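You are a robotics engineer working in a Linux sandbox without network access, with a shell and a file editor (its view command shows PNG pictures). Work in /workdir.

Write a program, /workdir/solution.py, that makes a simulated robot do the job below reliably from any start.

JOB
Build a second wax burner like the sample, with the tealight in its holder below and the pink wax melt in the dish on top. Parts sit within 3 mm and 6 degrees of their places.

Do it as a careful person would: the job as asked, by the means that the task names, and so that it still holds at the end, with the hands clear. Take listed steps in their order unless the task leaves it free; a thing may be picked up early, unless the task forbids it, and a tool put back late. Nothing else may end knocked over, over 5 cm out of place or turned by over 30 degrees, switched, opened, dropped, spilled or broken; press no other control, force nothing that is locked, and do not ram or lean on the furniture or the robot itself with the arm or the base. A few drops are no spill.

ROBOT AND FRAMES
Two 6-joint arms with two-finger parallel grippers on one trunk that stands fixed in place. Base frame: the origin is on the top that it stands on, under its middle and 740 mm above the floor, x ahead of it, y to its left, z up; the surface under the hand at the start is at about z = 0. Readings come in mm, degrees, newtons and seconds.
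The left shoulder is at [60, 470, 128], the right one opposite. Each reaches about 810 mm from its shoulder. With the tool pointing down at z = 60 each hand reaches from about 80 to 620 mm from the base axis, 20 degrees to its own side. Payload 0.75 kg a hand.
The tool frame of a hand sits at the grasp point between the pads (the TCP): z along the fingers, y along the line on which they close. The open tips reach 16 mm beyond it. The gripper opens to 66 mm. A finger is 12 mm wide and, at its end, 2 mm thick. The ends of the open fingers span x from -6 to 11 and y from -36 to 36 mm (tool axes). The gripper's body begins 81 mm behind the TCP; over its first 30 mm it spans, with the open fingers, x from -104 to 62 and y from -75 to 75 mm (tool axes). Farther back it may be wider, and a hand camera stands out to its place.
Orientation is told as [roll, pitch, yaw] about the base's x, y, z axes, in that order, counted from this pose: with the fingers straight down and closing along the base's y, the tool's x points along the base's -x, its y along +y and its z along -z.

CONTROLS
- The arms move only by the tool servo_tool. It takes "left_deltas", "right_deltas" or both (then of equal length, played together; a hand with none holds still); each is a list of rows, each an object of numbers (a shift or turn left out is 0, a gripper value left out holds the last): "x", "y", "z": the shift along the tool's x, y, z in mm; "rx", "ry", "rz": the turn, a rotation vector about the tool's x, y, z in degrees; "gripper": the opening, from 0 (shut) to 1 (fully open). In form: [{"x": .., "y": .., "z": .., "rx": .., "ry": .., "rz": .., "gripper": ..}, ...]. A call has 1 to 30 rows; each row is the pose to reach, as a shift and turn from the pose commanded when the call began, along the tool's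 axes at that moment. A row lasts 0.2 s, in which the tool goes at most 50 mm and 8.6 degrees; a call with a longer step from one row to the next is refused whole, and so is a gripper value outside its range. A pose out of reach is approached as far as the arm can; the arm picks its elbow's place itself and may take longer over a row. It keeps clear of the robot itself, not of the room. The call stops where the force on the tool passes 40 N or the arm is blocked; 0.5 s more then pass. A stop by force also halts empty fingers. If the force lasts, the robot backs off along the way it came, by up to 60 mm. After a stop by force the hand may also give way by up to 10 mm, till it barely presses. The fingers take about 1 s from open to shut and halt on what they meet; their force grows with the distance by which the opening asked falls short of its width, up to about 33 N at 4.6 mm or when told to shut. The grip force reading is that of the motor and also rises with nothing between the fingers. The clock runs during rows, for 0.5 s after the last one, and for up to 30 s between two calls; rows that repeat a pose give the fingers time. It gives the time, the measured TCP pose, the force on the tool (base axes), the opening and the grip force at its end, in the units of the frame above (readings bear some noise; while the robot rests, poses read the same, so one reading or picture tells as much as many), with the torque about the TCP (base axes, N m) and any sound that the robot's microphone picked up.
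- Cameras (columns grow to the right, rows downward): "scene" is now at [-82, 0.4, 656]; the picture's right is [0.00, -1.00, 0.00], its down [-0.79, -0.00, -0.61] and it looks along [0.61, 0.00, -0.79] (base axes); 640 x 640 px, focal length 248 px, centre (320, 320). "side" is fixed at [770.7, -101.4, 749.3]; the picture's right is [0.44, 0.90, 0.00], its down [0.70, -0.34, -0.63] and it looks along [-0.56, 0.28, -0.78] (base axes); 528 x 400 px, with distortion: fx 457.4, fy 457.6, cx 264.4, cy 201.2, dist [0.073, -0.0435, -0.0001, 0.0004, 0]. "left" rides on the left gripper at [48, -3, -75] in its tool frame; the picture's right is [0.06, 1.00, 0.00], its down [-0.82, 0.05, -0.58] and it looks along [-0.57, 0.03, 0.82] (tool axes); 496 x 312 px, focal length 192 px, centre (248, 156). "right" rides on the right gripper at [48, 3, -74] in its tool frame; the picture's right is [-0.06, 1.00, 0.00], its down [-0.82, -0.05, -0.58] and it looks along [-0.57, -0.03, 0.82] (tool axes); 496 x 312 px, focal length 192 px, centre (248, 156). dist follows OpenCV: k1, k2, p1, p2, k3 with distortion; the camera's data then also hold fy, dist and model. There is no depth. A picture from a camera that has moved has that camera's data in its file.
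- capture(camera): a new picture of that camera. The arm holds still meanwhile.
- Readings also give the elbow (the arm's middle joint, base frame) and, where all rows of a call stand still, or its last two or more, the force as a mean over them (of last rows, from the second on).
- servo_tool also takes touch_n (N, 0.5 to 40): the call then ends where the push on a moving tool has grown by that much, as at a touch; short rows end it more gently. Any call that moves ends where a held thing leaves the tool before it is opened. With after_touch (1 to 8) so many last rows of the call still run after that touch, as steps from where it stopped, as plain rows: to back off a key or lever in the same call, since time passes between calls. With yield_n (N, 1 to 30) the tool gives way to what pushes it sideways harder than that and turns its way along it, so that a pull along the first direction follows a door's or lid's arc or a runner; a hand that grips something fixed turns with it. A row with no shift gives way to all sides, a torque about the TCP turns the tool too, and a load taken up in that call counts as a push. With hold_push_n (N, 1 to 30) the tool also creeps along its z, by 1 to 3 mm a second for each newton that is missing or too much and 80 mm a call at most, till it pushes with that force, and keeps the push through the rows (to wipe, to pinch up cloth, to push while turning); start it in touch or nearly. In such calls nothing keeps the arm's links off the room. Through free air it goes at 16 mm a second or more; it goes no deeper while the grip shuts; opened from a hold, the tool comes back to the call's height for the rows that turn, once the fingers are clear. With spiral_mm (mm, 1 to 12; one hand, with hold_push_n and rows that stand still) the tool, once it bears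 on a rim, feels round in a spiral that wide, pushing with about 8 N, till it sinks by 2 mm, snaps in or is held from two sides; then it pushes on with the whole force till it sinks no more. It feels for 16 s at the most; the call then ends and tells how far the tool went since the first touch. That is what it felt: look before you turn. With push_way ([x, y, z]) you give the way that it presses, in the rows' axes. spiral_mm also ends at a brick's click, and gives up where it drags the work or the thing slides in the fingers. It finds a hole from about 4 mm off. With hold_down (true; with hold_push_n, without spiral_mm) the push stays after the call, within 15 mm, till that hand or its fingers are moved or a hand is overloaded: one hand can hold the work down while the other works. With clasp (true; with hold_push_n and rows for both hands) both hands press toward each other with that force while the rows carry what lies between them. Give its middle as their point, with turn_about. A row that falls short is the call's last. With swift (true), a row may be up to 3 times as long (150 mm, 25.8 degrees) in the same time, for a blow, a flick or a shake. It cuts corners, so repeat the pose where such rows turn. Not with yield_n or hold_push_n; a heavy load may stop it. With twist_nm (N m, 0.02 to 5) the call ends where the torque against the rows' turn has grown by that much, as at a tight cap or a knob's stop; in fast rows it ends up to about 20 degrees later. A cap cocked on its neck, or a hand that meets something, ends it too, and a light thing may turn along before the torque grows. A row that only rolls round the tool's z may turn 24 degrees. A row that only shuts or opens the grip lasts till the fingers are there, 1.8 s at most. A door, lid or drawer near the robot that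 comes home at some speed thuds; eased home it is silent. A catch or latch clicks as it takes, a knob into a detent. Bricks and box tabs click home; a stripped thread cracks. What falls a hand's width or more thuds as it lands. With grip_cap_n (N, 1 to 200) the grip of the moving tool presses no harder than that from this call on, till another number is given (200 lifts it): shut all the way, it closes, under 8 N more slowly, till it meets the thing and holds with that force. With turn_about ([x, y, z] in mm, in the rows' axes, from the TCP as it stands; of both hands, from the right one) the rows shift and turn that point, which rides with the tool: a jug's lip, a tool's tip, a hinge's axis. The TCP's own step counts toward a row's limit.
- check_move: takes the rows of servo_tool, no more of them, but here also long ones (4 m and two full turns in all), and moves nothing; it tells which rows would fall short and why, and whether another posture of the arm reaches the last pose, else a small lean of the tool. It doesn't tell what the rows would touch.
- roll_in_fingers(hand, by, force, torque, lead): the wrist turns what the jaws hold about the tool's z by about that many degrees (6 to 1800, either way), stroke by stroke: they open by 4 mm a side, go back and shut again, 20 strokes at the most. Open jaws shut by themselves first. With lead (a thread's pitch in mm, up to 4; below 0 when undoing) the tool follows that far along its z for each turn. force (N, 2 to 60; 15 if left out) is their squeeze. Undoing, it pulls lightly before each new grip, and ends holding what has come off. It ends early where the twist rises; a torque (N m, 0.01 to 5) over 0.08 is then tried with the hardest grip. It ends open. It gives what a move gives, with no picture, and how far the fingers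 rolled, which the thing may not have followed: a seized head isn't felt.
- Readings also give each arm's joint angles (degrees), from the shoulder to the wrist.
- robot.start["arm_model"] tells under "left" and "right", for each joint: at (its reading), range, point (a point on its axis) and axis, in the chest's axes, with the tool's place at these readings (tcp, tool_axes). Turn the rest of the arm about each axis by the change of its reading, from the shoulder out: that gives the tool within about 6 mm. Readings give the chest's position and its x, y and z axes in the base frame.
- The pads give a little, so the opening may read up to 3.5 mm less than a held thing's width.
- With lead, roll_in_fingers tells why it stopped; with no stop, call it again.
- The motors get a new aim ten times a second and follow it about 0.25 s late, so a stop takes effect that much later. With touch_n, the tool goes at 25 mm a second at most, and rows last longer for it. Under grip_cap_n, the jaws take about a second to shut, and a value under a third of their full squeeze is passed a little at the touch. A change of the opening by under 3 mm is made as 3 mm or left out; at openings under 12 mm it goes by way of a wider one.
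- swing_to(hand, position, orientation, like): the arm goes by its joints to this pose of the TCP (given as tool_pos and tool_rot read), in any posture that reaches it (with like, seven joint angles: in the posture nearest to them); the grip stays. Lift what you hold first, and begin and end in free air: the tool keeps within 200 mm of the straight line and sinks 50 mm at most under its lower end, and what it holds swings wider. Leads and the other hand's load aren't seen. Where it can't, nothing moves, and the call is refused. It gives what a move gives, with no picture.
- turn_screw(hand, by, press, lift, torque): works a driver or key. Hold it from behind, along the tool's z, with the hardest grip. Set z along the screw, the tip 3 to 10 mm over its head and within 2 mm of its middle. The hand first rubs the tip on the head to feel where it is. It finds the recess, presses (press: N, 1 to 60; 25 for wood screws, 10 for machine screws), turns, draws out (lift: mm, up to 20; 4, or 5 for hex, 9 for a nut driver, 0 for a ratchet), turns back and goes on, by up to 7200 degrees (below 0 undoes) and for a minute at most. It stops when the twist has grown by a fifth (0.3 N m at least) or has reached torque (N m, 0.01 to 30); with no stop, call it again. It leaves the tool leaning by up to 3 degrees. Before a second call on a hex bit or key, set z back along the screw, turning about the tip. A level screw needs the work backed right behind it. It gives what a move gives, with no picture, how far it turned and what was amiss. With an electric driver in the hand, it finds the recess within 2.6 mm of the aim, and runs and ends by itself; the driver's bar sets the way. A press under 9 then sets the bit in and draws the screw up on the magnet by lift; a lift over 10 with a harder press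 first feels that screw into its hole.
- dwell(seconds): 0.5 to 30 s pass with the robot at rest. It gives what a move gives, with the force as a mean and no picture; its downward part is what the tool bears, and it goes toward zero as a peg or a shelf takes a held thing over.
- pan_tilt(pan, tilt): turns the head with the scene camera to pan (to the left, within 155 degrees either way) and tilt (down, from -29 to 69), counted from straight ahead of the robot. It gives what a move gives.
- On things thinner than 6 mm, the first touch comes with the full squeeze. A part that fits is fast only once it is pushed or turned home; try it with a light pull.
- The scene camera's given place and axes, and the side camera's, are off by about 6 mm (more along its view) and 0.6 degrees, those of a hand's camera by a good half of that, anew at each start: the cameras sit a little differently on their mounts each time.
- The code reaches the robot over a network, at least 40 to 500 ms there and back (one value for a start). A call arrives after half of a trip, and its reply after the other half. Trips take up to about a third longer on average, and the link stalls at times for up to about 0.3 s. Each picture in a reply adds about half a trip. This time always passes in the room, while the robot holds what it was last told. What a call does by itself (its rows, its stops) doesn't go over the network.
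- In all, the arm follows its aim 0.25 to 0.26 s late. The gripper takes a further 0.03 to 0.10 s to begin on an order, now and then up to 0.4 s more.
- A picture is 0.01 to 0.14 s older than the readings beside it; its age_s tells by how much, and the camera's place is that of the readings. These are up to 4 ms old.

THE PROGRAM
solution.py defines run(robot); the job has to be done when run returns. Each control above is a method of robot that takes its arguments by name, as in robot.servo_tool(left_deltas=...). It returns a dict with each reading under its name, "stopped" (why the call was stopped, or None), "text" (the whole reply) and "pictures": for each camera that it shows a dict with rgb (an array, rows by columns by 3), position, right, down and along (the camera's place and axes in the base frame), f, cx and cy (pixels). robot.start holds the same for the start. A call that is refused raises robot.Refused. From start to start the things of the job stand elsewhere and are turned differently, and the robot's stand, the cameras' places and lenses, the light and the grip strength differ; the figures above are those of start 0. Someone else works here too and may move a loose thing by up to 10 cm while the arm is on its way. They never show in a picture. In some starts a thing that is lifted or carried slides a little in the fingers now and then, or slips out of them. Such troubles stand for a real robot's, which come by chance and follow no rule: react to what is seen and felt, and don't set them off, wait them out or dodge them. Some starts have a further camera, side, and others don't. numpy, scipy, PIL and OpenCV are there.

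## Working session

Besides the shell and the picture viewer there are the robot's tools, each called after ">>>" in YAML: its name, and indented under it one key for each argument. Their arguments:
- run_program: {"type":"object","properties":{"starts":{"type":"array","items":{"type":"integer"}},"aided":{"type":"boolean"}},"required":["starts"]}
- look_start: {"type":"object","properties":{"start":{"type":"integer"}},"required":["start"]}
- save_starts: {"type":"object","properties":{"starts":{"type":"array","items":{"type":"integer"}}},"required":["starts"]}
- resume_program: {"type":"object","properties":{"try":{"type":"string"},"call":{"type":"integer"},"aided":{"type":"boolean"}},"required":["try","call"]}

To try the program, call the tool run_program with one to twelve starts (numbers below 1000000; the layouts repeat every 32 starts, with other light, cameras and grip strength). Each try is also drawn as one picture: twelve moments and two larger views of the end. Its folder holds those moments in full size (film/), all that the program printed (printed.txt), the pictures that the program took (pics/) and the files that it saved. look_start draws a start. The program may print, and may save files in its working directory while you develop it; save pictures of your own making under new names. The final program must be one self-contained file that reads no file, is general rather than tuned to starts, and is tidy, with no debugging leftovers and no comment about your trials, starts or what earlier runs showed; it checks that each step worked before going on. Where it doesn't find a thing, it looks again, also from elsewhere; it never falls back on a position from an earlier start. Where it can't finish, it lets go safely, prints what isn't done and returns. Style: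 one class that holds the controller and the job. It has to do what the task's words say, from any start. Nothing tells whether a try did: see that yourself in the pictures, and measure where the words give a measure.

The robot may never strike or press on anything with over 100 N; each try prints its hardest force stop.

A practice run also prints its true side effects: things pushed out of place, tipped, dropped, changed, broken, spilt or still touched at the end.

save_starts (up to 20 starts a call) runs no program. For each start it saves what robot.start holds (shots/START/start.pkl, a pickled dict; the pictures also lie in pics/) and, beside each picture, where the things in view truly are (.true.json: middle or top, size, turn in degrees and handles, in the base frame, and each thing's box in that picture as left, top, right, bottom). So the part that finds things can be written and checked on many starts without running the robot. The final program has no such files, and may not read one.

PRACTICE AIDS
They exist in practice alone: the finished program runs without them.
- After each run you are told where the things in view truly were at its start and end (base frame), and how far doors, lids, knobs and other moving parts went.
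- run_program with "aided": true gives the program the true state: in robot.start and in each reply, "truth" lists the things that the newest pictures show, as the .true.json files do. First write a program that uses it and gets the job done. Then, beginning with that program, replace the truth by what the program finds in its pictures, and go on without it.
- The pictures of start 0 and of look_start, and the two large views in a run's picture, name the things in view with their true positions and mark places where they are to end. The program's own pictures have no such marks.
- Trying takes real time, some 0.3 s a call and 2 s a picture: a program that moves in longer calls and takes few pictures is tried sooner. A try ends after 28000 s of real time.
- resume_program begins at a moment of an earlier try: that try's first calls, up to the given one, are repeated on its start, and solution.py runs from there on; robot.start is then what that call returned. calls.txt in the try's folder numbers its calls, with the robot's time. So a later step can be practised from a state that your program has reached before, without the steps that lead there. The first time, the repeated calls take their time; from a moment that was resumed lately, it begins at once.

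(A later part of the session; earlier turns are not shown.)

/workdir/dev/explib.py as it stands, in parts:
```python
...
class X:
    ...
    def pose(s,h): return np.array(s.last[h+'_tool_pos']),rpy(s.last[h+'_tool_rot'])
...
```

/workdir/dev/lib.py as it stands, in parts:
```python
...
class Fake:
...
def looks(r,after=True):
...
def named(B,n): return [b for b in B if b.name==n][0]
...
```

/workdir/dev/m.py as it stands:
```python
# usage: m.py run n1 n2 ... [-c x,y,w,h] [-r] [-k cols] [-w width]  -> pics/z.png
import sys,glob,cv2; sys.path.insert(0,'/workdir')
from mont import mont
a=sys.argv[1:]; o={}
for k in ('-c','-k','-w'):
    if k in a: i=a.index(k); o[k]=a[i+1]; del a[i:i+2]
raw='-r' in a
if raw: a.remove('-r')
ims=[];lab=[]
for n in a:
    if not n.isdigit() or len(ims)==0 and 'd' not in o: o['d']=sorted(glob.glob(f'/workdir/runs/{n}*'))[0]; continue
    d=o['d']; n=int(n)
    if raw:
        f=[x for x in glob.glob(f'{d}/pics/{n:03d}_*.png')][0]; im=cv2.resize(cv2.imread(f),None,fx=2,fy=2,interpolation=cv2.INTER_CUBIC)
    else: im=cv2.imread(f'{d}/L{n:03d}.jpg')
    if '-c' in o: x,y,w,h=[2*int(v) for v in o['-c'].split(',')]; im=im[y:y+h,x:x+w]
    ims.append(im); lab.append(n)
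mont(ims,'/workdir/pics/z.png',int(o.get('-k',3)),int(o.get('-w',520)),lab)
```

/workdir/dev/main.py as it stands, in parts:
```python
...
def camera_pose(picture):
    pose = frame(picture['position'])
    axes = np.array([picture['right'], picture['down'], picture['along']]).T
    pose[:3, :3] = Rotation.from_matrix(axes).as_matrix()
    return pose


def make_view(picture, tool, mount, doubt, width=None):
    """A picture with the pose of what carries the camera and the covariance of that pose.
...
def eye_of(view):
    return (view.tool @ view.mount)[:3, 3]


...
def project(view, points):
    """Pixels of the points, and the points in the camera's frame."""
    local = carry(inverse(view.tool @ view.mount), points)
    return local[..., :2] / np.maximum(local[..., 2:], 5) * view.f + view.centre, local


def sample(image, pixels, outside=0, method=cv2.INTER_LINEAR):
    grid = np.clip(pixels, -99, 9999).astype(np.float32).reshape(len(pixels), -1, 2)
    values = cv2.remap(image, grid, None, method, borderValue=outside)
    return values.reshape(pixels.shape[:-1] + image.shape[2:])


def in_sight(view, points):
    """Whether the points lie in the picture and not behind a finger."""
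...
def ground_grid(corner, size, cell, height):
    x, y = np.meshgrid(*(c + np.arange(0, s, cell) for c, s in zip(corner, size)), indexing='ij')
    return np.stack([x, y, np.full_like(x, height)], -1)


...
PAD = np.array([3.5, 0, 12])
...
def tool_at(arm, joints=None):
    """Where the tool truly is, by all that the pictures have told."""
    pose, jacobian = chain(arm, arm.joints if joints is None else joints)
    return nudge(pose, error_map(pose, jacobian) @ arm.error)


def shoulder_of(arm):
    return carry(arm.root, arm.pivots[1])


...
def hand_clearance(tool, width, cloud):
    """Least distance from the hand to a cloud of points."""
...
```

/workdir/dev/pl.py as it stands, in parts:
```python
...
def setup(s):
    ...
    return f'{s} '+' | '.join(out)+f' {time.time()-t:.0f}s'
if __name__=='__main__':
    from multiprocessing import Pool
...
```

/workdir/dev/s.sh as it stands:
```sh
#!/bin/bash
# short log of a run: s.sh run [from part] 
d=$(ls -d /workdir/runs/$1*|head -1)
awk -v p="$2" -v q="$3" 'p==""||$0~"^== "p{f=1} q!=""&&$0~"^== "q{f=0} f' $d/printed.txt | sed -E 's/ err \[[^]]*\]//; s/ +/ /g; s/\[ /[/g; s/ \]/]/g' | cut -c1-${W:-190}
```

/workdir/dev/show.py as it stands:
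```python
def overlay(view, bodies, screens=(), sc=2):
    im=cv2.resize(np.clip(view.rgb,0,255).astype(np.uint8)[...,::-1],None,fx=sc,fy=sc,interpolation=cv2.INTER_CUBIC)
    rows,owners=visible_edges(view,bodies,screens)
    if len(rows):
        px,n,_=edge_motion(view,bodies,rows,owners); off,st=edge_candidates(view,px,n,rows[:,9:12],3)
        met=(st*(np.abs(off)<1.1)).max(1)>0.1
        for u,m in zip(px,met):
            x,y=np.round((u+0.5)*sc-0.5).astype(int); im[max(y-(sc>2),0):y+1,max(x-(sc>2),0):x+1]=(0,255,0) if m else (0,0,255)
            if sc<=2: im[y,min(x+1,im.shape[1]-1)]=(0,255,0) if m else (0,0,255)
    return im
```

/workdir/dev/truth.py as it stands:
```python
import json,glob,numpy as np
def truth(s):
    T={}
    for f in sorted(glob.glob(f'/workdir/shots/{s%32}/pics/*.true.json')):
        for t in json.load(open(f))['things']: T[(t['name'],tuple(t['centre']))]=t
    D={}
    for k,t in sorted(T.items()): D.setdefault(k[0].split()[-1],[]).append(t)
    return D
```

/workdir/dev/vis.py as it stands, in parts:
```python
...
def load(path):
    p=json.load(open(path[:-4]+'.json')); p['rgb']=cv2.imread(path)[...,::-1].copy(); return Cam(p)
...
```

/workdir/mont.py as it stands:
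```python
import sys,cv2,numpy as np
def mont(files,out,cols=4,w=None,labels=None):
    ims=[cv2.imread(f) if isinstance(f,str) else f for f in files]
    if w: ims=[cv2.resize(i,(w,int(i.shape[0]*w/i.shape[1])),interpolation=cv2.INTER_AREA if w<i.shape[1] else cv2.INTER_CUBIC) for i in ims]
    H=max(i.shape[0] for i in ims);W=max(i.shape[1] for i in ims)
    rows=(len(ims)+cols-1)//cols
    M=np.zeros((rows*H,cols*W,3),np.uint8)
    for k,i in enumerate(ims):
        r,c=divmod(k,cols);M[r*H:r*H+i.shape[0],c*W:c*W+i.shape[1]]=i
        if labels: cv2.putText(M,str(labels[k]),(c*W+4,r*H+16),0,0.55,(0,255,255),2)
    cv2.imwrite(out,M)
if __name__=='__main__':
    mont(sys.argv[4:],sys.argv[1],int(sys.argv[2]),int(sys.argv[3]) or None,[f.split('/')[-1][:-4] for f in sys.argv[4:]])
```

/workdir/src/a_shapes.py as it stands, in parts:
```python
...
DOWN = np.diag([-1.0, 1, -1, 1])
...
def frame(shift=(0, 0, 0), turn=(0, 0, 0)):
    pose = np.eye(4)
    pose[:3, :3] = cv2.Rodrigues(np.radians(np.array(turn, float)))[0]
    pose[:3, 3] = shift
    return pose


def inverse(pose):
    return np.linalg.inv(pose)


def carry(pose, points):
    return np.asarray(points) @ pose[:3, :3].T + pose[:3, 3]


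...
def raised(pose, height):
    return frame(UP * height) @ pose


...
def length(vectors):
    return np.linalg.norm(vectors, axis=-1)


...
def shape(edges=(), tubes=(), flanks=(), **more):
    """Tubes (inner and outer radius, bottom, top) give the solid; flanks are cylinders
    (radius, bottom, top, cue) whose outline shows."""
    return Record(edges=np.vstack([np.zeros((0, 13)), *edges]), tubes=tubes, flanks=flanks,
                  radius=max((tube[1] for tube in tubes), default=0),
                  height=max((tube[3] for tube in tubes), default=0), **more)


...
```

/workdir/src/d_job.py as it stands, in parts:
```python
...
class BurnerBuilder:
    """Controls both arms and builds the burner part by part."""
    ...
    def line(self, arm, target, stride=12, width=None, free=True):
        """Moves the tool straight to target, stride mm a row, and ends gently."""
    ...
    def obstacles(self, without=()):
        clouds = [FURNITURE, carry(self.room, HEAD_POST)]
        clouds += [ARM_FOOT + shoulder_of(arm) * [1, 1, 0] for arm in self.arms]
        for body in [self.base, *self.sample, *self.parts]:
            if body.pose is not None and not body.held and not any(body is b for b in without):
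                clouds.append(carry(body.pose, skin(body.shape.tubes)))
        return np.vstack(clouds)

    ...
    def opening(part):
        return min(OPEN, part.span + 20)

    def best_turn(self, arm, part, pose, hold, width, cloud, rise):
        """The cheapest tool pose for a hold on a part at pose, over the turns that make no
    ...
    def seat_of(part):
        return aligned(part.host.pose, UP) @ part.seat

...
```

```bash
cd /workdir/dev && cat > pl2.py <<'E'
from pl import *
for s,name in [(2,'dish'),(21,'dish'),(19,'holder'),(20,'tealight'),(27,'tealight'),(3,'melt')]:
    b=setup(s); p=named(b.parts,name); K=inverse(b.room)
    print(s,name,'kit',p.pose[:3,3],'axis',p.pose[:3,2],'base',carry(K,p.pose[:3,3]),'dist',[length((p.pose[:3,3]-shoulder_of(a))[:2]).round() for a in b.arms],'nbrs',[(q.name,length((q.pose-p.pose)[:2,3]).round()) for q in b.parts if q is not p and q.pose is not None and length((q.pose-p.pose)[:2,3])<110])
a=b.arms[0]; print(a.pivots,a.limits,a.home[:3,3],a.zero)
E
python3 pl2.py; cd ..; python3 - <<'E'
import cv2
from mont import mont
ims=[cv2.imread(f'shots/{s}/pics/000_scene.png')[270:520,120:480] for s in (2,21,19,27)]
mont(ims,'pics/z.png',2,720,[2,21,19,27])
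E
```

```text
2 dish kit [-304.98   73.      7.64] axis [-0.31  0.    0.95] base [ 312.   -134.98    7.64] dist [np.float64(655.0), np.float64(419.0)] nbrs []
21 dish kit [-306.35   18.59    7.64] axis [-0.31  0.    0.95] base [ 366.07 -124.98    7.64] dist [np.float64(669.0), np.float64(461.0)] nbrs [('melt', np.float64(94.0))]
19 holder kit [ 208.08 -136.4     0.  ] axis [0. 0. 1.] base [ 36. -95.   0.] dist [np.float64(565.0), np.float64(376.0)] nbrs []
20 tealight kit [-198.21 -106.24    9.04] axis [ 0.   -0.5   0.87] base [480.25  11.2    9.04] dist [np.float64(622.0), np.float64(639.0)] nbrs [('melt', np.float64(93.0))]
27 tealight kit [128.72 -75.55   9.5 ] axis [0. 0. 1.] base [  92.  -116.     9.5] dist [np.float64(587.0), np.float64(355.0)] nbrs [('leg 2', np.float64(92.0)), ('leg 3', np.float64(44.0))]
3 melt kit [-165.06 -105.3     8.21] axis [ 0.   -0.5   0.87] base [476.52  34.39   8.21] dist [np.float64(603.0), np.float64(654.0)] nbrs []
[[ 60.  470.  -48. ]
 [ 60.  470.    0. ]
 [109.3 464.  301.8]
 [307.1 440.1 318.6]
 [406.1 428.1 326.9]
 [404.  428.4 222.2]] [[-173.  173.]
 [-102.   68.]
 [  16.  176.]
 [-173.  173.]
 [-103.  124.]
 [-173.  173.]] [402.3 428.8 127.2] [ 6.91 -1.88 87.08 -0.06 95.93  6.76]
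```

View /workdir/pics/z.png

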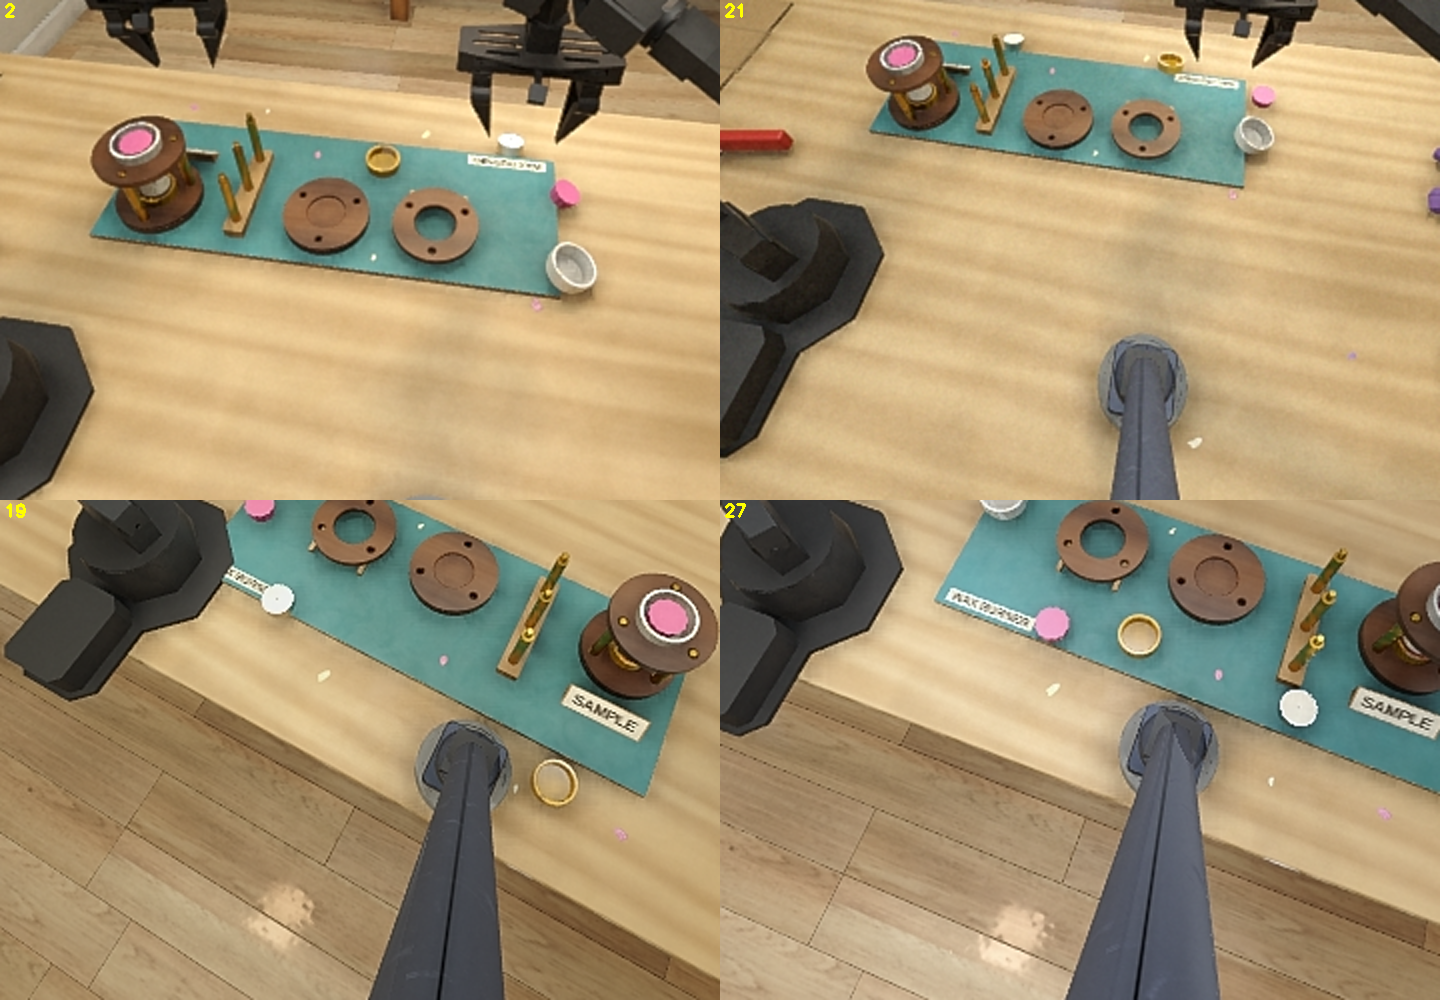

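```bash
cd /workdir/dev && cat > pl3.py <<'E'
from pl import *
for s,name in [(2,'dish'),(19,'holder'),(20,'tealight'),(27,'tealight'),(3,'melt')]:
    b=setup(s); p=named(b.parts,name); cloud=b.obstacles([p,p.host]); print(s,name)
    for arm in b.arms:
        out=[]
        for lean in (0,12,-12,22,-22,32,-32,42,52):
            hold=raised(frame(turn=(0,-lean,0))@DOWN@frame(-PAD),p.pad)
            c,t=b.best_turn(arm,p,p.pose,hold,b.opening(p),cloud,p.depth+20)
            c2,t2=b.best_turn(arm,p,b.seat_of(p) if p.host.pose is not None and p.host.name=='base' else frame((0,38,30)),hold,p.span+6,cloud,p.depth+20)
            out.append(f'{lean}: {c:.0f}/{c2:.0f}'+(f' r{hand_clearance(t,b.opening(p),cloud):.0f}' if t is not None else ''))
        print('  ',arm.name,' | '.join(out))
E
python3 pl3.py
```

```text
2 dish
   left 0: inf/0 | 12: inf/0 | -12: inf/0 | 22: inf/0 | -22: inf/0 | 32: inf/10 | -32: inf/3 | 42: 11/17 r10 | 52: 1/26 r8
   right 0: 2/inf r16 | 12: 5/inf r28 | -12: 2/inf r16 | 22: 10/inf r21 | -22: 2/inf r16 | 32: 13/inf r11 | -32: 2/inf r16 | 42: 13/10 r10 | 52: 14/22 r11
19 holder
   left 0: inf/2 | 12: inf/1 | -12: inf/4 | 22: inf/2 | -22: inf/5 | 32: inf/11 | -32: inf/5 | 42: inf/18 | 52: inf/26
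   right 0: inf/inf | 12: inf/6 | -12: inf/28 | 22: inf/22 | -22: inf/40 | 32: inf/inf | -32: inf/54 | 42: inf/inf | 52: inf/inf
20 tealight
   left 0: inf/0 | 12: inf/1 | -12: inf/0 | 22: inf/4 | -22: inf/0 | 32: inf/11 | -32: inf/1 | 42: 13/18 r12 | 52: 10/26 r11
   right 0: inf/inf | 12: inf/inf | -12: inf/inf | 22: inf/inf | -22: inf/inf | 32: inf/inf | -32: inf/inf | 42: 20/inf r11 | 52: 11/22 r11
27 tealight
   left 0: inf/0 | 12: inf/1 | -12: inf/2 | 22: inf/1 | -22: inf/7 | 32: inf/6 | -32: inf/8 | 42: inf/17 | 52: inf/26
   right 0: inf/0 | 12: inf/0 | -12: inf/5 | 22: inf/5 | -22: inf/7 | 32: inf/38 | -32: inf/9 | 42: inf/inf | 52: inf/inf
3 melt
   left 0: inf/1 | 12: inf/1 | -12: inf/1 | 22: inf/4 | -22: inf/1 | 32: 22/11 r15 | -32: 45/1 r17 | 42: 9/18 r11 | 52: 8/26 r6
   right 0: inf/inf | 12: inf/inf | -12: inf/inf | 22: inf/inf | -22: inf/inf | 32: inf/inf | -32: inf/inf | 42: 23/inf r14 | 52: 14/21 r11
```

```bash
cd /workdir/dev && cat > h1.py <<'E'
from lib import *
import os
def box(im,v,T,sc,x0,x1,y,z0,z1,col):
    c=np.array([(x,yy,z) for x in(x0,x1) for yy in(-y,y) for z in(z0,z1)],float); u=(project(v,carry(T,c))[0]+.5)*sc
    for i in range(8):
        for k in(1,2,4):
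            if i&k==0: cv2.line(im,tuple(u[i].astype(int)),tuple(u[i|k].astype(int)),col,1,cv2.LINE_AA)
ims=[]
for s in range(32):
    st=pickle.load(open(f'/workdir/shots/{s}/start.pkl','rb')); b=BurnerBuilder(Fake(st))
    for cam in('scene','side'):
        if cam not in st['pictures']: continue
        pic=st['pictures'][cam]; v=make_view(pic,camera_pose(pic),np.eye(4),None)
        for a in b.arms:
            T=tool_at(a); u,l=project(v,carry(T,(0,0,-90))); e=carry(inverse(T),eye_of(v))-[0,0,-110]; e/=length(e)
            h,w=v.rgb.shape[:2]; r=int(170*v.f/l[2])
            if r*.7<u[0]<w-r*.7 and r*.7<u[1]<h-r*.7:
                sc=500/(2*r); im=cv2.resize(np.clip(255*(v.rgb[...,::-1]/255)**.55,0,255).astype(np.uint8),None,fx=sc,fy=sc,interpolation=cv2.INTER_CUBIC)
                box(im,v,T,sc,-104,62,75,-111,-81,(0,255,0)); box(im,v,T,sc,-35,35,35,-200,-111,(0,0,255))
                im=cv2.copyMakeBorder(im,*[250]*4,0); x,y=(u*sc).astype(int); ims.append((abs(e[1])-.3*abs(e[2]),im[y:y+500,x:x+500],f'{s}{cam}{a.name} {e.round(1)}'))
ims.sort(key=lambda t:-t[0]); pick=ims[:4]+ims[-2:]
mont([i[1] for i in pick],'/workdir/pics/z.png',3,None,[i[2] for i in pick])
E
python3 h1.py
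```

```text
(no output)
```

View /workdir/pics/z.png

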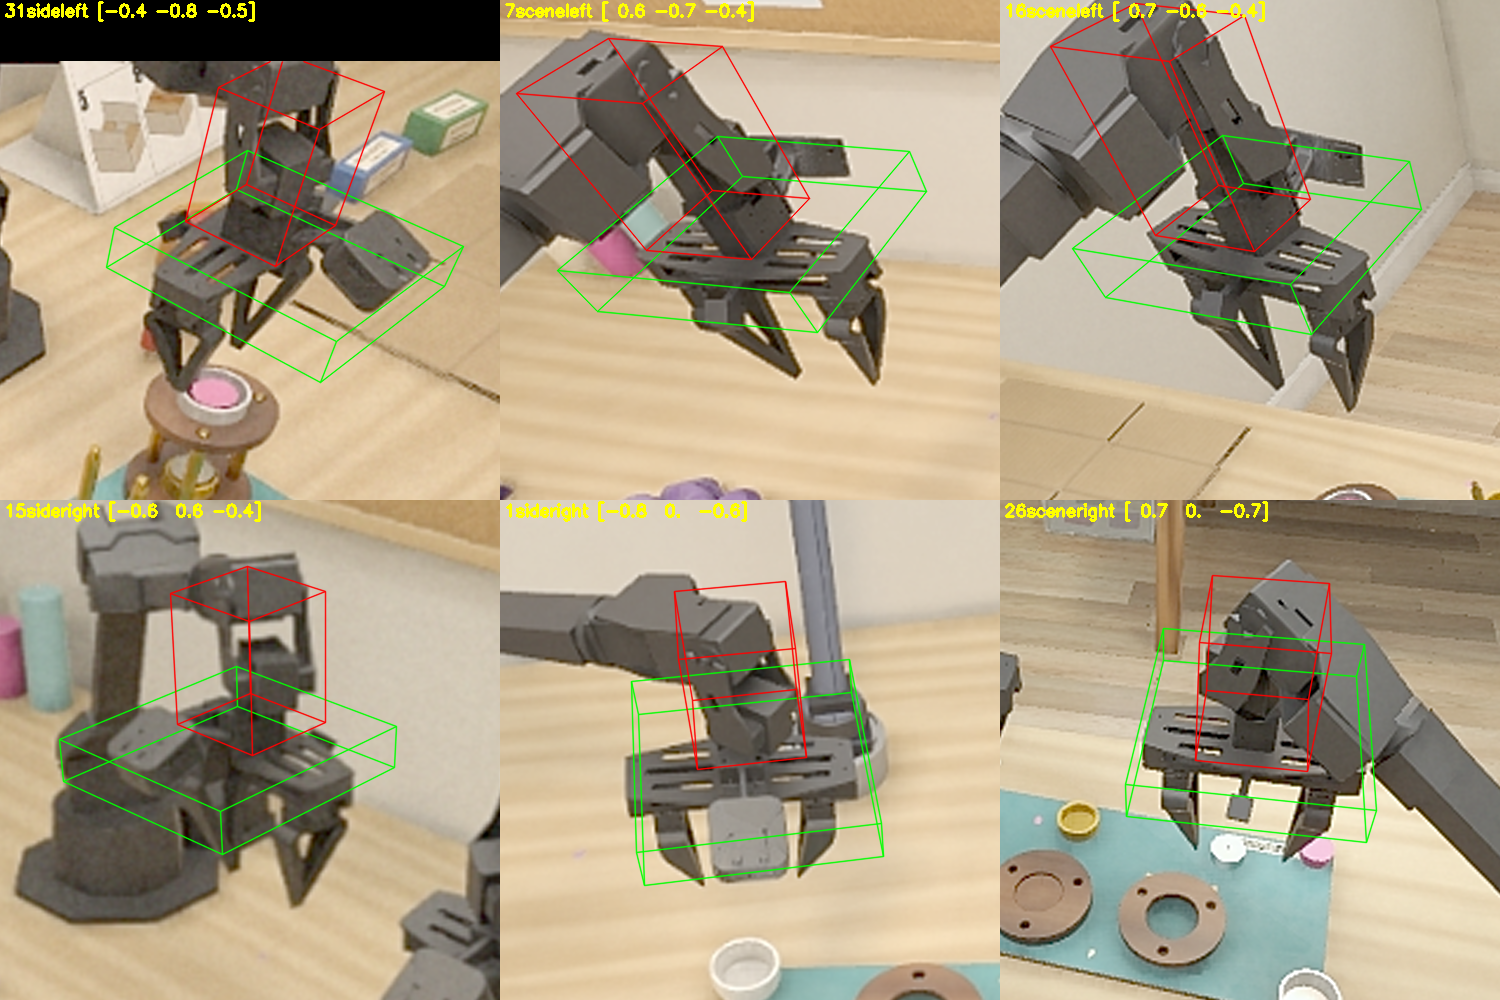

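```bash
cd /workdir && for r in 0 1 3; do echo "--- $r"; grep -E "^==|line<put n=[5-9]|grip 0|FAILED|^[a-z ]+[0-9]?: " runs/010_start$r/printed.txt | sed -E 's/ +/ /g; s/\[ /[/g; s/line<put n=. miss//' | tr '\n' ';' | sed 's/;==/\n==/g' | cut -c1-420; echo; done
```

```text
--- 0
== holder 5 11.8; [21] grip 0 -> 45.4 force 32.9; [30]  [-0.5 -0.6 3.2 0.1 0.1 0.1] F [0. 1.5 9.5]
== tealight 35 50.4; [47] grip 0 -> 36.7 force 15.8; [55]  [0.1 -0.9 2.1 -0.3 -0. -0.1] F [-1.8 2.1 5.7]
== leg 1 60 88.1; [67] grip 0 -> 11.7 force 33.3; [77]  [0.5 0.3 1.2 -0. 0.2 0.1] F [-0.1 -1.6 0.3]
== leg 2 82 123.1; [91] grip 0 -> 12.0 force 33.1; [99]  [-0.9 -1.7 4.1 -0.4 0.3 0.1] F [-0.2 -0.4 7.2]
== leg 3 104 154.1; [112] grip 0 -> 12.0 force 33.3; [122]  [-0.4 -1. 3.2 0.1 0. -0. ] F [-0.3 0.5 10.7]
== ring 127 184.5; [138] grip 0 -> 27.9 force 32.8; [146]  [0.6 0.3 4.4 -0. 0.1 0. ] F [-0.3 0.6 4.3]
== dish 151 218.1; [162] grip 0 -> 56.0 force 32.4; [169]  [-1. -1.8 3.9 -0.5 0.4 0.1] F [-0.5 0.3 5.5]
== melt 174 254.5; [183] grip 0 -> 37.4 force 7.2; [198]  [-0.1 0.6 0.7 0. 0.1 -0. ] F [-0.8 -0.4 1. ];

--- 1
== holder 5 12.1; [22] grip 0 -> 46.9 force 24.9; [35]  [0.5 0.6 2.6 -0.1 0.1 -0.1] F [-1.4 0.4 9.2]
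== tealight 40 63.0; [59] grip 0 -> 36.7 force 14.7; [83]  [0.7 -0.5 5.3 -0.3 -0.4 -0.2] F [-0.1 -0.4 4.1]; [96]  [0.8 -0.4 5.4 0. -0.3 0.2] F [0.3 -1. 3.9]; [101]  [1.4 -0.4 5.6 0. -0.6 -0.4] F [1.6 1.1 4.8]; [114]  [0.2 -0.7 6. -0.1 -0.5 -0.3] F [0. 0.8 3.3]; [121]  [1. 0.6 5. -0. -0.5 0.2] F [-1.8 -2. 4.1]; [137] grip 0 -> 36.6 force 14.6; [150]  [-0.2 -0.1 0. -0. -0.1 0.2] F [1.7 -1.2 8.5]
== leg 1 155 251.0; [162] grip 0 -> 11.9 force 24.9; [169]  [-0.5 -0. 4.8 -0.2 0.2 0.2] F [-1.1 0.2 8.4]
== leg 2 174 286.7; [184] grip 0 -> 12.1 force 25.0; [193]  [-1.6 -2.1 2.8 -0.5 0.4 0.1] F [1.6 -2.1 8.5]
== leg 3 198 323.3; [210] grip 0 -> 11.9 force 24.7; [219]  [-0.3 -1.7 2.9 -0. 0.1 0.1] F [0.9 0.7 7.9]
== ring 224 362.9; [235] grip 0 -> 28.1 force 24.8; [247]  [-1.5 -1.4 3.1 -0.4 0.3 -0.2] F [0.2 -1.1 9.7]
== dish 252 410.8; [264] grip 0 -> 55.6 force 25.0; [272]  [-0.8 -0.7 3. -0.1 0.2 -0.1] F [-0.4 0.7 5.6]
== melt 277 454.5; [284] grip 0 -> 37.4 force 5.9; [292]  [-0.3 -0.9 -0.8 -0. -0. 0.1] F [-0.3 0.2 -0.2]; [304] grip 0 -> 55.9 force 6.9;melt: the fingers missed the melt; [316] grip 0 -> 55.9 force 6.5;melt: the fingers missed the melt; [327] grip 0 -> 55.9 force 7.5;melt: the fingers missed the melt;FAILED melt the melt could not be seated;

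--- 3
== holder 5 8.2; [20] grip 0 -> 46.8 force 33.0; [29]  [0.3 0.4 3.1 -0. -0. 0. ] F [-2.1 1.1 12.9]
== tealight 34 56.1; [56] grip 0 -> 36.7 force 16.2; [64]  [-0.9 -3. 6.6 -0.8 0.4 -0.1] F [-3.6 3.9 14.7]; [73]  [-1. -2.6 6.7 -0.8 0.5 -0.1] F [-2. 4.3 14.3]; [80]  [-0.4 -2.4 6.4 -0.9 -0.1 -0.5] F [-4.9 3.5 14.9]; [87]  [-1.1 -3.1 6.7 -0.8 0.5 -0.4] F [-2.9 3.7 12.4]; [96]  [-1. -3.4 6.8 -1. 0.7 -0. ] F [-2.5 3. 13.1]; [107]  [-1.2 -3.4 7.1 -0.9 0.4 0. ] F [-4.9 3.7 15.5]; [124] grip 0 -> 0.8 force 17.3;tealight: t
== leg 1 137 248.0; [145] grip 0 -> 11.8 force 33.1; [152]  [0.1 0.3 4.2 -0.2 0.3 0.3] F [0.3 -0.3 7. ]
== leg 2 157 287.8; [167] grip 0 -> 11.7 force 32.8; [180]  [-0.6 0.2 3.8 -0.2 0.1 -0. ] F [-0.6 -0.1 6.6]
== leg 3 185 346.3; [194] grip 0 -> 11.8 force 33.5; [202]  [0.3 -0.7 4.2 -0.1 -0.1 0.1] F [-0.5 0.5 10.8]
== ring 207 383.8; [215] grip 0 -> 27.9 force 32.5; [223]  [-1.5 -2.2 3.5 -0.4 0.4 0.1] F [0.6 0.4 9.3]
== dish 228 425.3; [237] grip 0 -> 56.9 force 32.9; [249]  [-0.9 -1.2 2.4 -0.4 0.1 0.2] F [0.6 -0.7 7.6]
== melt 254 472.7;melt: no hand can take the melt;melt: no hand can take the melt;melt: no hand can take the melt;melt: no hand can take the melt;FAILED melt the melt could not be seated;
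```

```bash
cd /workdir && W=150 dev/s.sh 010_start1 tealight "leg 1" | grep -v "line<settle" | grep -E "tealight|grip|line<put|plan" | grep -v "look left check" | cut -c1-135 | sed -n '8,14p;20,27p;40,70p'; python3 dev/m.py 010_start1 82 84 126 136 149 151 -k 3 -w 520 -c 130,20,240,180
```

```text
 search tealight True [-262.7 -93.1 9.] ax(0.0,-0.0) yaw 0.0 0.90/82
 plan tealight right cost 37 q [44.4 27.5 92.7 -5.2 35.3 12.3] lean 22 spot [-40. 140. 0.] 3.7s
 [51] look right pick tool [-275.8 -78.8 70.2] w 58.0 corr [-0.1 1.1 -0.2 -0.6 -0.1 -0.2] hits 172/185 tealight:0.90/82 ring:1.00/40 me
 tealight at [-262.4 -92.9 9.] ax(0.0,-0.0) yaw -0.0 seat miss [-262.1 -130.8 -17. 0. 0. 0.]
 [55] look right pick tool [-267.5 -87.5 48.2] w 58.0 corr [-0.1 -0.4 -0.1 -0.1 -0.1 0.1] hits 127/144 tealight:0.93/82 melt:0.66/32
 tealight at [-262.3 -92.9 9.] ax(0.0,-0.0) yaw 0.0 seat miss [-262. -130.8 -17. 0. 0. 0.]
 [57] look right pick tool [-263.2 -92.9 31.3] w 58.0 corr [-0.1 -0.7 -0.3 0. -0.1 0.1] hits 115/135 tealight:0.87/82 melt:0.71/31
 tealight held [-7.3 -0.3 -19.8] ax(23.9,0.8) yaw 47.5 at [-38.7 132.1 16.7] ax(1.8,0.6) yaw 29.6 seat miss [-38.4 94.2 -9.3 -0.6 1.8 -
 [67] look right check_load tool [-41.9 140.7 26.9] w 36.7 corr [-0.6 0.2 0.1 0.1 0.3 -0.] hits 398/436 base:1.00/19 tealight:0.95/78 l
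 tealight held [-7.3 -0.2 -19.9] ax(24.0,0.7) yaw 47.5 at [-40.6 140.4 5.8] ax(0.3,-0.2) yaw 29.5 seat miss [-40.4 102.5 -20.2 0.2 0.3 
 [68] line<put n=4 miss [1. 0.2 4.3 0.2 -0.4 -0.] F [-0.4 1.1 4.3]
 [69] look right check_load tool [-40.4 140.9 23.4] w 36.7 corr [-0. 0.4 1. -0. -0.2 0.] hits 392/431 base:1.00/18 tealight:0.96/77 leg
 tealight held [-7.5 -0.3 -19.8] ax(27.4,1.3) yaw 48.3 at [-39. 140.6 2.2] ax(2.9,-0.5) yaw 29.5 seat miss [-38.8 102.7 -23.8 0.5 2.9 -
 [70] line<put n=3 miss [0.7 0.2 2.7 -0.1 -0.2 0.5] F [0.4 2.2 -1.]
 [74] look right check_load tool [-40.6 140.6 28.1] w 36.7 corr [0.8 -0.1 -0.5 0. 0.1 -0.] hits 390/475 base:1.00/16 tealight:0.91/78 l
 tealight held [-8.1 -0.3 -19.2] ax(30.4,1.2) yaw 49.2 at [-39.5 138.9 5.9] ax(0.1,0.1) yaw 30.2 seat miss [-39.3 101. -20.1 -0.1 0.1 -
 [95] look right check_load tool [-42.4 140.1 27.4] w 36.7 corr [0.1 0.1 0.1 -0. -0.1 0.] hits 401/474 base:1.00/18 tealight:0.88/78 le
 tealight held [-8.1 -0.3 -19.1] ax(30.6,1.3) yaw 49.2 at [-39.8 139.6 6.8] ax(0.1,-0.0) yaw 30.0 seat miss [-39.5 101.7 -19.2 0. 0.1 0
 [96] line<put n=5 miss [0.8 -0.4 5.4 0. -0.3 0.2] F [0.3 -1. 3.9]
 [97] look right check_load tool [-42.1 140.2 23.] w 36.7 corr [-0.2 0.1 0. -0. 0. -0.1] hits 411/476 base:1.00/17 tealight:0.96/80 leg
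 tealight held [-8.2 -0.3 -19.] ax(32.9,1.3) yaw 50.0 at [-39.5 139.6 2.5] ax(2.0,-0.5) yaw 30.1 seat miss [-39.3 101.7 -23.5 0.5 2. -0
 [98] line<put n=3 miss [-1.1 0.3 -1.6 -0.1 0.3 0.1] F [-0.1 0.3 -2.5]
 [100] look right check_load tool [-42.6 140.2 27.3] w 36.7 corr [0. 0.1 -0. -0. 0. -0.] hits 394/464 base:1.00/16 tealight:0.86/80 leg
 tealight held [-8.4 -0.4 -18.8] ax(33.4,1.4) yaw 50.1 at [-39.5 139.5 6.9] ax(0.6,0.1) yaw 30.4 seat miss [-39.3 101.6 -19.1 -0.1 0.6 
 [101] line<put n=5 miss [1.4 -0.4 5.6 0. -0.6 -0.4] F [1.6 1.1 4.8]
 [102] look right check_load tool [-42. 140.5 22.6] w 36.6 corr [-0.2 0.2 -0.3 -0. 0. -0.1] hits 399/469 base:1.00/17 tealight:0.95/80 
 tealight held [-8.6 -0.4 -18.3] ax(36.6,1.6) yaw 51.3 at [-39. 139.9 2.6] ax(2.6,-0.6) yaw 30.1 seat miss [-38.8 102. -23.4 0.6 2.6 -0
 [103] line<put n=3 miss [-1.1 0.5 -0.6 0.2 0.5 -0.1] F [-0.3 -0.8 -3.5]
 [107] look right check_load tool [-44.7 139.3 24.3] w 36.6 corr [-0.2 0. -0.4 -0. -0.1 0.1] hits 389/474 base:1.00/19 tealight:0.90/80
 tealight held [-8.7 -0.3 -18.4] ax(36.7,1.4) yaw 51.3 at [-40.7 138.5 4.4] ax(-0.1,-0.0) yaw 30.1 seat miss [-40.4 100.6 -21.6 0. -0.1
 [111] look right check_load tool [-45. 140.1 24.7] w 36.6 corr [-0. -0.1 -0.3 -0. 0.1 0.] hits 390/472 base:1.00/18 tealight:0.88/80 l
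 tealight held [-8.7 -0.3 -18.4] ax(36.7,1.5) yaw 51.3 at [-41.2 139.2 4.8] ax(0.3,0.1) yaw 30.0 seat miss [-40.9 101.3 -21.2 -0.1 0.3 
 [113] look right check_load tool [-43.6 139.8 26.9] w 36.6 corr [0.3 -0.5 0.3 -0. 0. 0.] hits 400/469 base:1.00/17 tealight:0.91/80 le
 tealight held [-8.8 -0.2 -18.3] ax(36.8,1.3) yaw 51.4 at [-39.7 139. 7.] ax(-0.0,0.1) yaw 29.9 seat miss [-39.5 101.1 -19. -0.1 -0. -0
 [114] line<put n=5 miss [0.2 -0.7 6. -0.1 -0.5 -0.3] F [0. 0.8 3.3]
 [115] look right check_load tool [-43.7 139.8 22.8] w 36.6 corr [0. -0.3 -0. -0. -0.1 0.1] hits 391/474 base:1.00/19 tealight:0.90/78 
 tealight held [-8.6 -0.3 -18.4] ax(37.2,1.5) yaw 51.5 at [-39.4 138.8 3.] ax(-0.1,0.3) yaw 29.7 seat miss [-39.1 100.9 -23. -0.3 -0.1 
 [116] line<put n=3 miss [-0.4 0.3 0.9 0.2 0.4 0.1] F [0.4 0. -2.2]
 [120] look right check_load tool [-44.4 141.8 26.8] w 36.6 corr [0.1 0.7 -0.3 0. 0. -0.] hits 392/460 tealight:0.89/79 leg 1:0.89/83 l
 tealight held [-8.7 -0.3 -18.3] ax(37.5,1.5) yaw 51.6 at [-40.3 141. 7.] ax(0.4,-0.3) yaw 29.7 seat miss [-40. 103.1 -19. 0.3 0.4 0.]
 [121] line<put n=5 miss [1. 0.6 5. -0. -0.5 0.2] F [-1.8 -2. 4.1]
 [122] look right check_load tool [-43.1 141. 21.9] w 36.6 corr [0.1 -0.4 0.1 -0.1 -0. 0.1] hits 375/456 base:1.00/16 tealight:0.86/78 
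 tealight held [-8.5 -0.3 -18.4] ax(39.8,1.5) yaw 52.6 at [-38.6 140.1 2.1] ax(1.7,-0.6) yaw 30.1 seat miss [-38.3 102.2 -23.9 0.6 1.7 
 [123] line<put n=3 miss [-0.8 -0.1 0.4 0.2 0.4 -0.1] F [-0.2 1.1 -3.1]
 [124] grip 42 -> 41.5 force 0.1
 [127] look right release tool [-58.6 144. 63.5] w 66.0 corr [0.6 -0.3 -0.6 0.1 -0.1 0.1] hits 602/698 base:0.95/79 tealight:0.80/84 le[ WARN:0@0.015] global loadsave.cpp:275 findDecoder imread_('/workdir/runs/010_start1/L126.jpg'): can't open/read file: check file path/integrity
Traceback (most recent call last):
  File "/workdir/dev/m.py", line 16, in <module>
    if '-c' in o: x,y,w,h=[2*int(v) for v in o['-c'].split(',')]; im=im[y:y+h,x:x+w]
                                                                     ~~^^^^^^^^^^^^^
TypeError: 'NoneType' object is not subscriptable
```

View /workdir/pics/z.png

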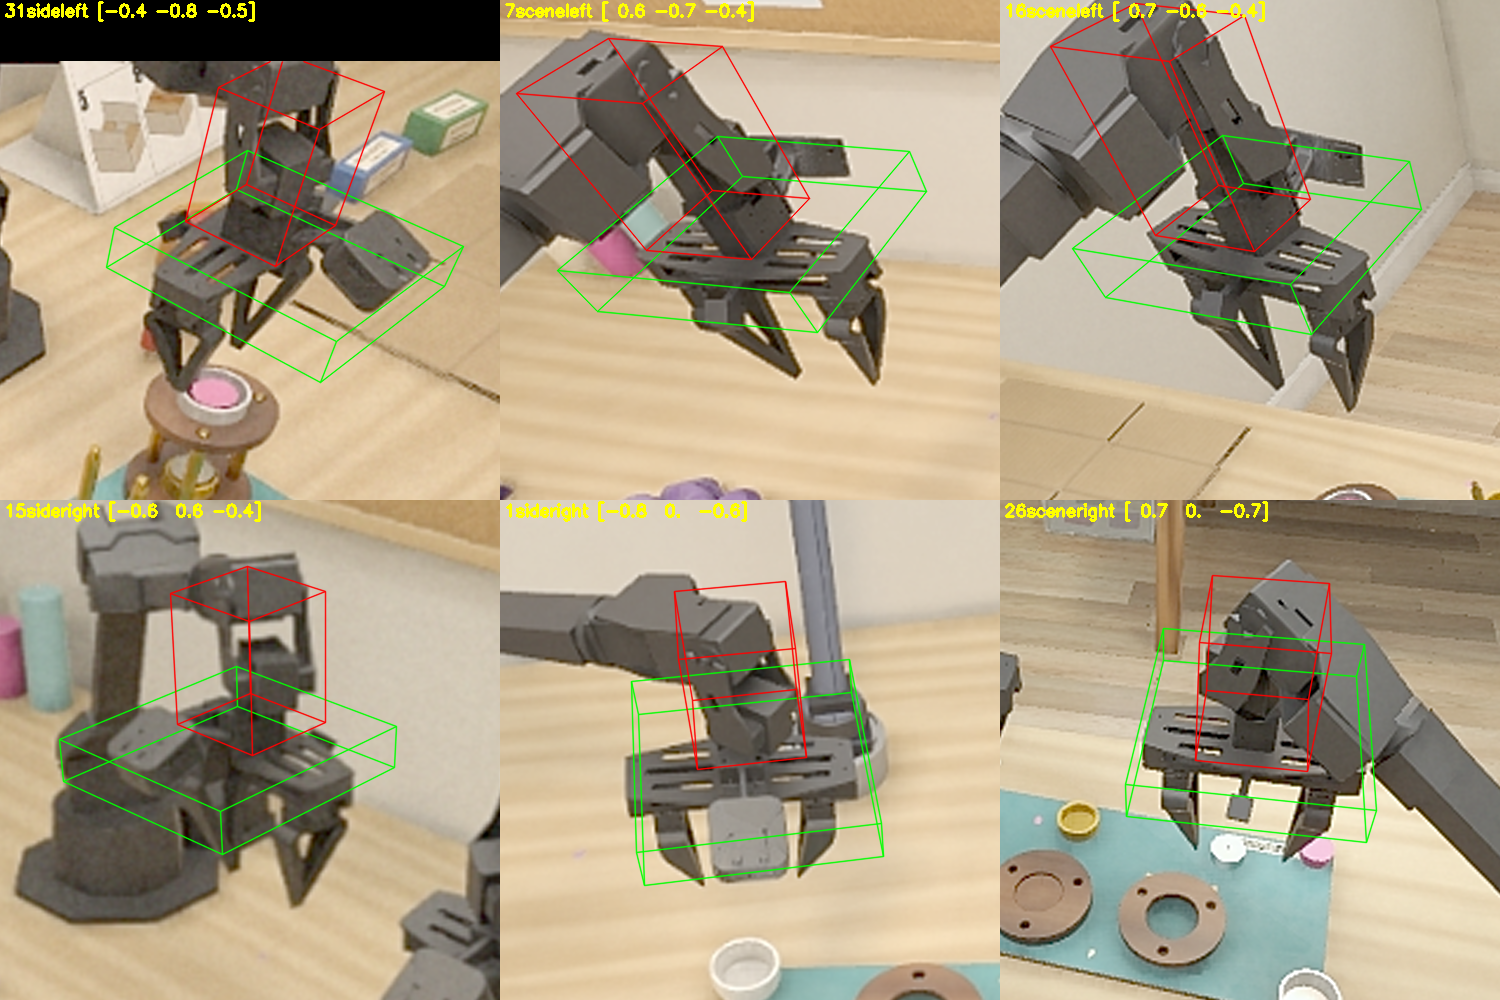

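```bash
cd /workdir/dev && cat > r1.py <<'E'
from lib import *
def rect(v,x0,y0,w,h,z,sc):
    g=ground_grid((x0,y0),(w,h),1/sc,float(z)); px=project(v,g)[0]; im=sample(v.rgb,px,0,cv2.INTER_CUBIC)*in_sight(v,g)[...,None]
    return np.ascontiguousarray(np.clip(im,0,255).astype(np.uint8).transpose(1,0,2)[...,::-1])
def best(runs,x0,y0,w,h,z,k,cond=lambda B:True):
    c=[]
    for r in runs:
        for n,(v,B) in looks(r).items():
            g=ground_grid((x0,y0),(w,h),10.,float(z)).reshape(-1,3)
            if cond(B): c.append((in_sight(v,g).mean()**4/length(eye_of(v)-g.mean(0)),r,n,v))
    c.sort(key=lambda t:-t[0]); out=[];seen=[]
    for _,r,n,v in c:
        if all(length(eye_of(v)-e)>25 for e in seen): seen.append(eye_of(v)); out.append((r,n,v))
    return out[:k]
def grid(im,x0,y0,sc):
    for x in range(x0,x0+int(im.shape[1]/sc),20): cv2.line(im,((x-x0)*sc,0),((x-x0)*sc,8),(0,0,255)); cv2.putText(im,str(x),((x-x0)*sc+1,32),0,.35,(0,0,255))
    for y in range(y0,y0+int(im.shape[0]/sc),20): cv2.line(im,(0,(y-y0)*sc),(8,(y-y0)*sc),(0,0,255)); cv2.putText(im,str(y),(10,(y-y0)*sc+4),0,.35,(0,0,255))
    return im
if __name__=='__main__':
    R=['010_start0','010_start1','010_start2','010_start3']; ims=[];lab=[]
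    for r,n,v in best(R,-220,-40,160,140,18,3,lambda B:named(B,'ring').pose[2,3]>50 and not named(B,'ring').held): ims.append(grid(rect(v,-220,-40,160,140,18,3),-220,-40,3)); lab.append(f'{r} {n}')
    for r,n,v in best(R,-300,-110,130,50,9,3): ims.append(grid(rect(v,-320,-120,160,70,9,3),-320,-120,3)); lab.append(f'{r} {n}')
    mont(ims,'/workdir/pics/z.png',3,None,lab)
E
python3 r1.py
```

```text
(no output)
```

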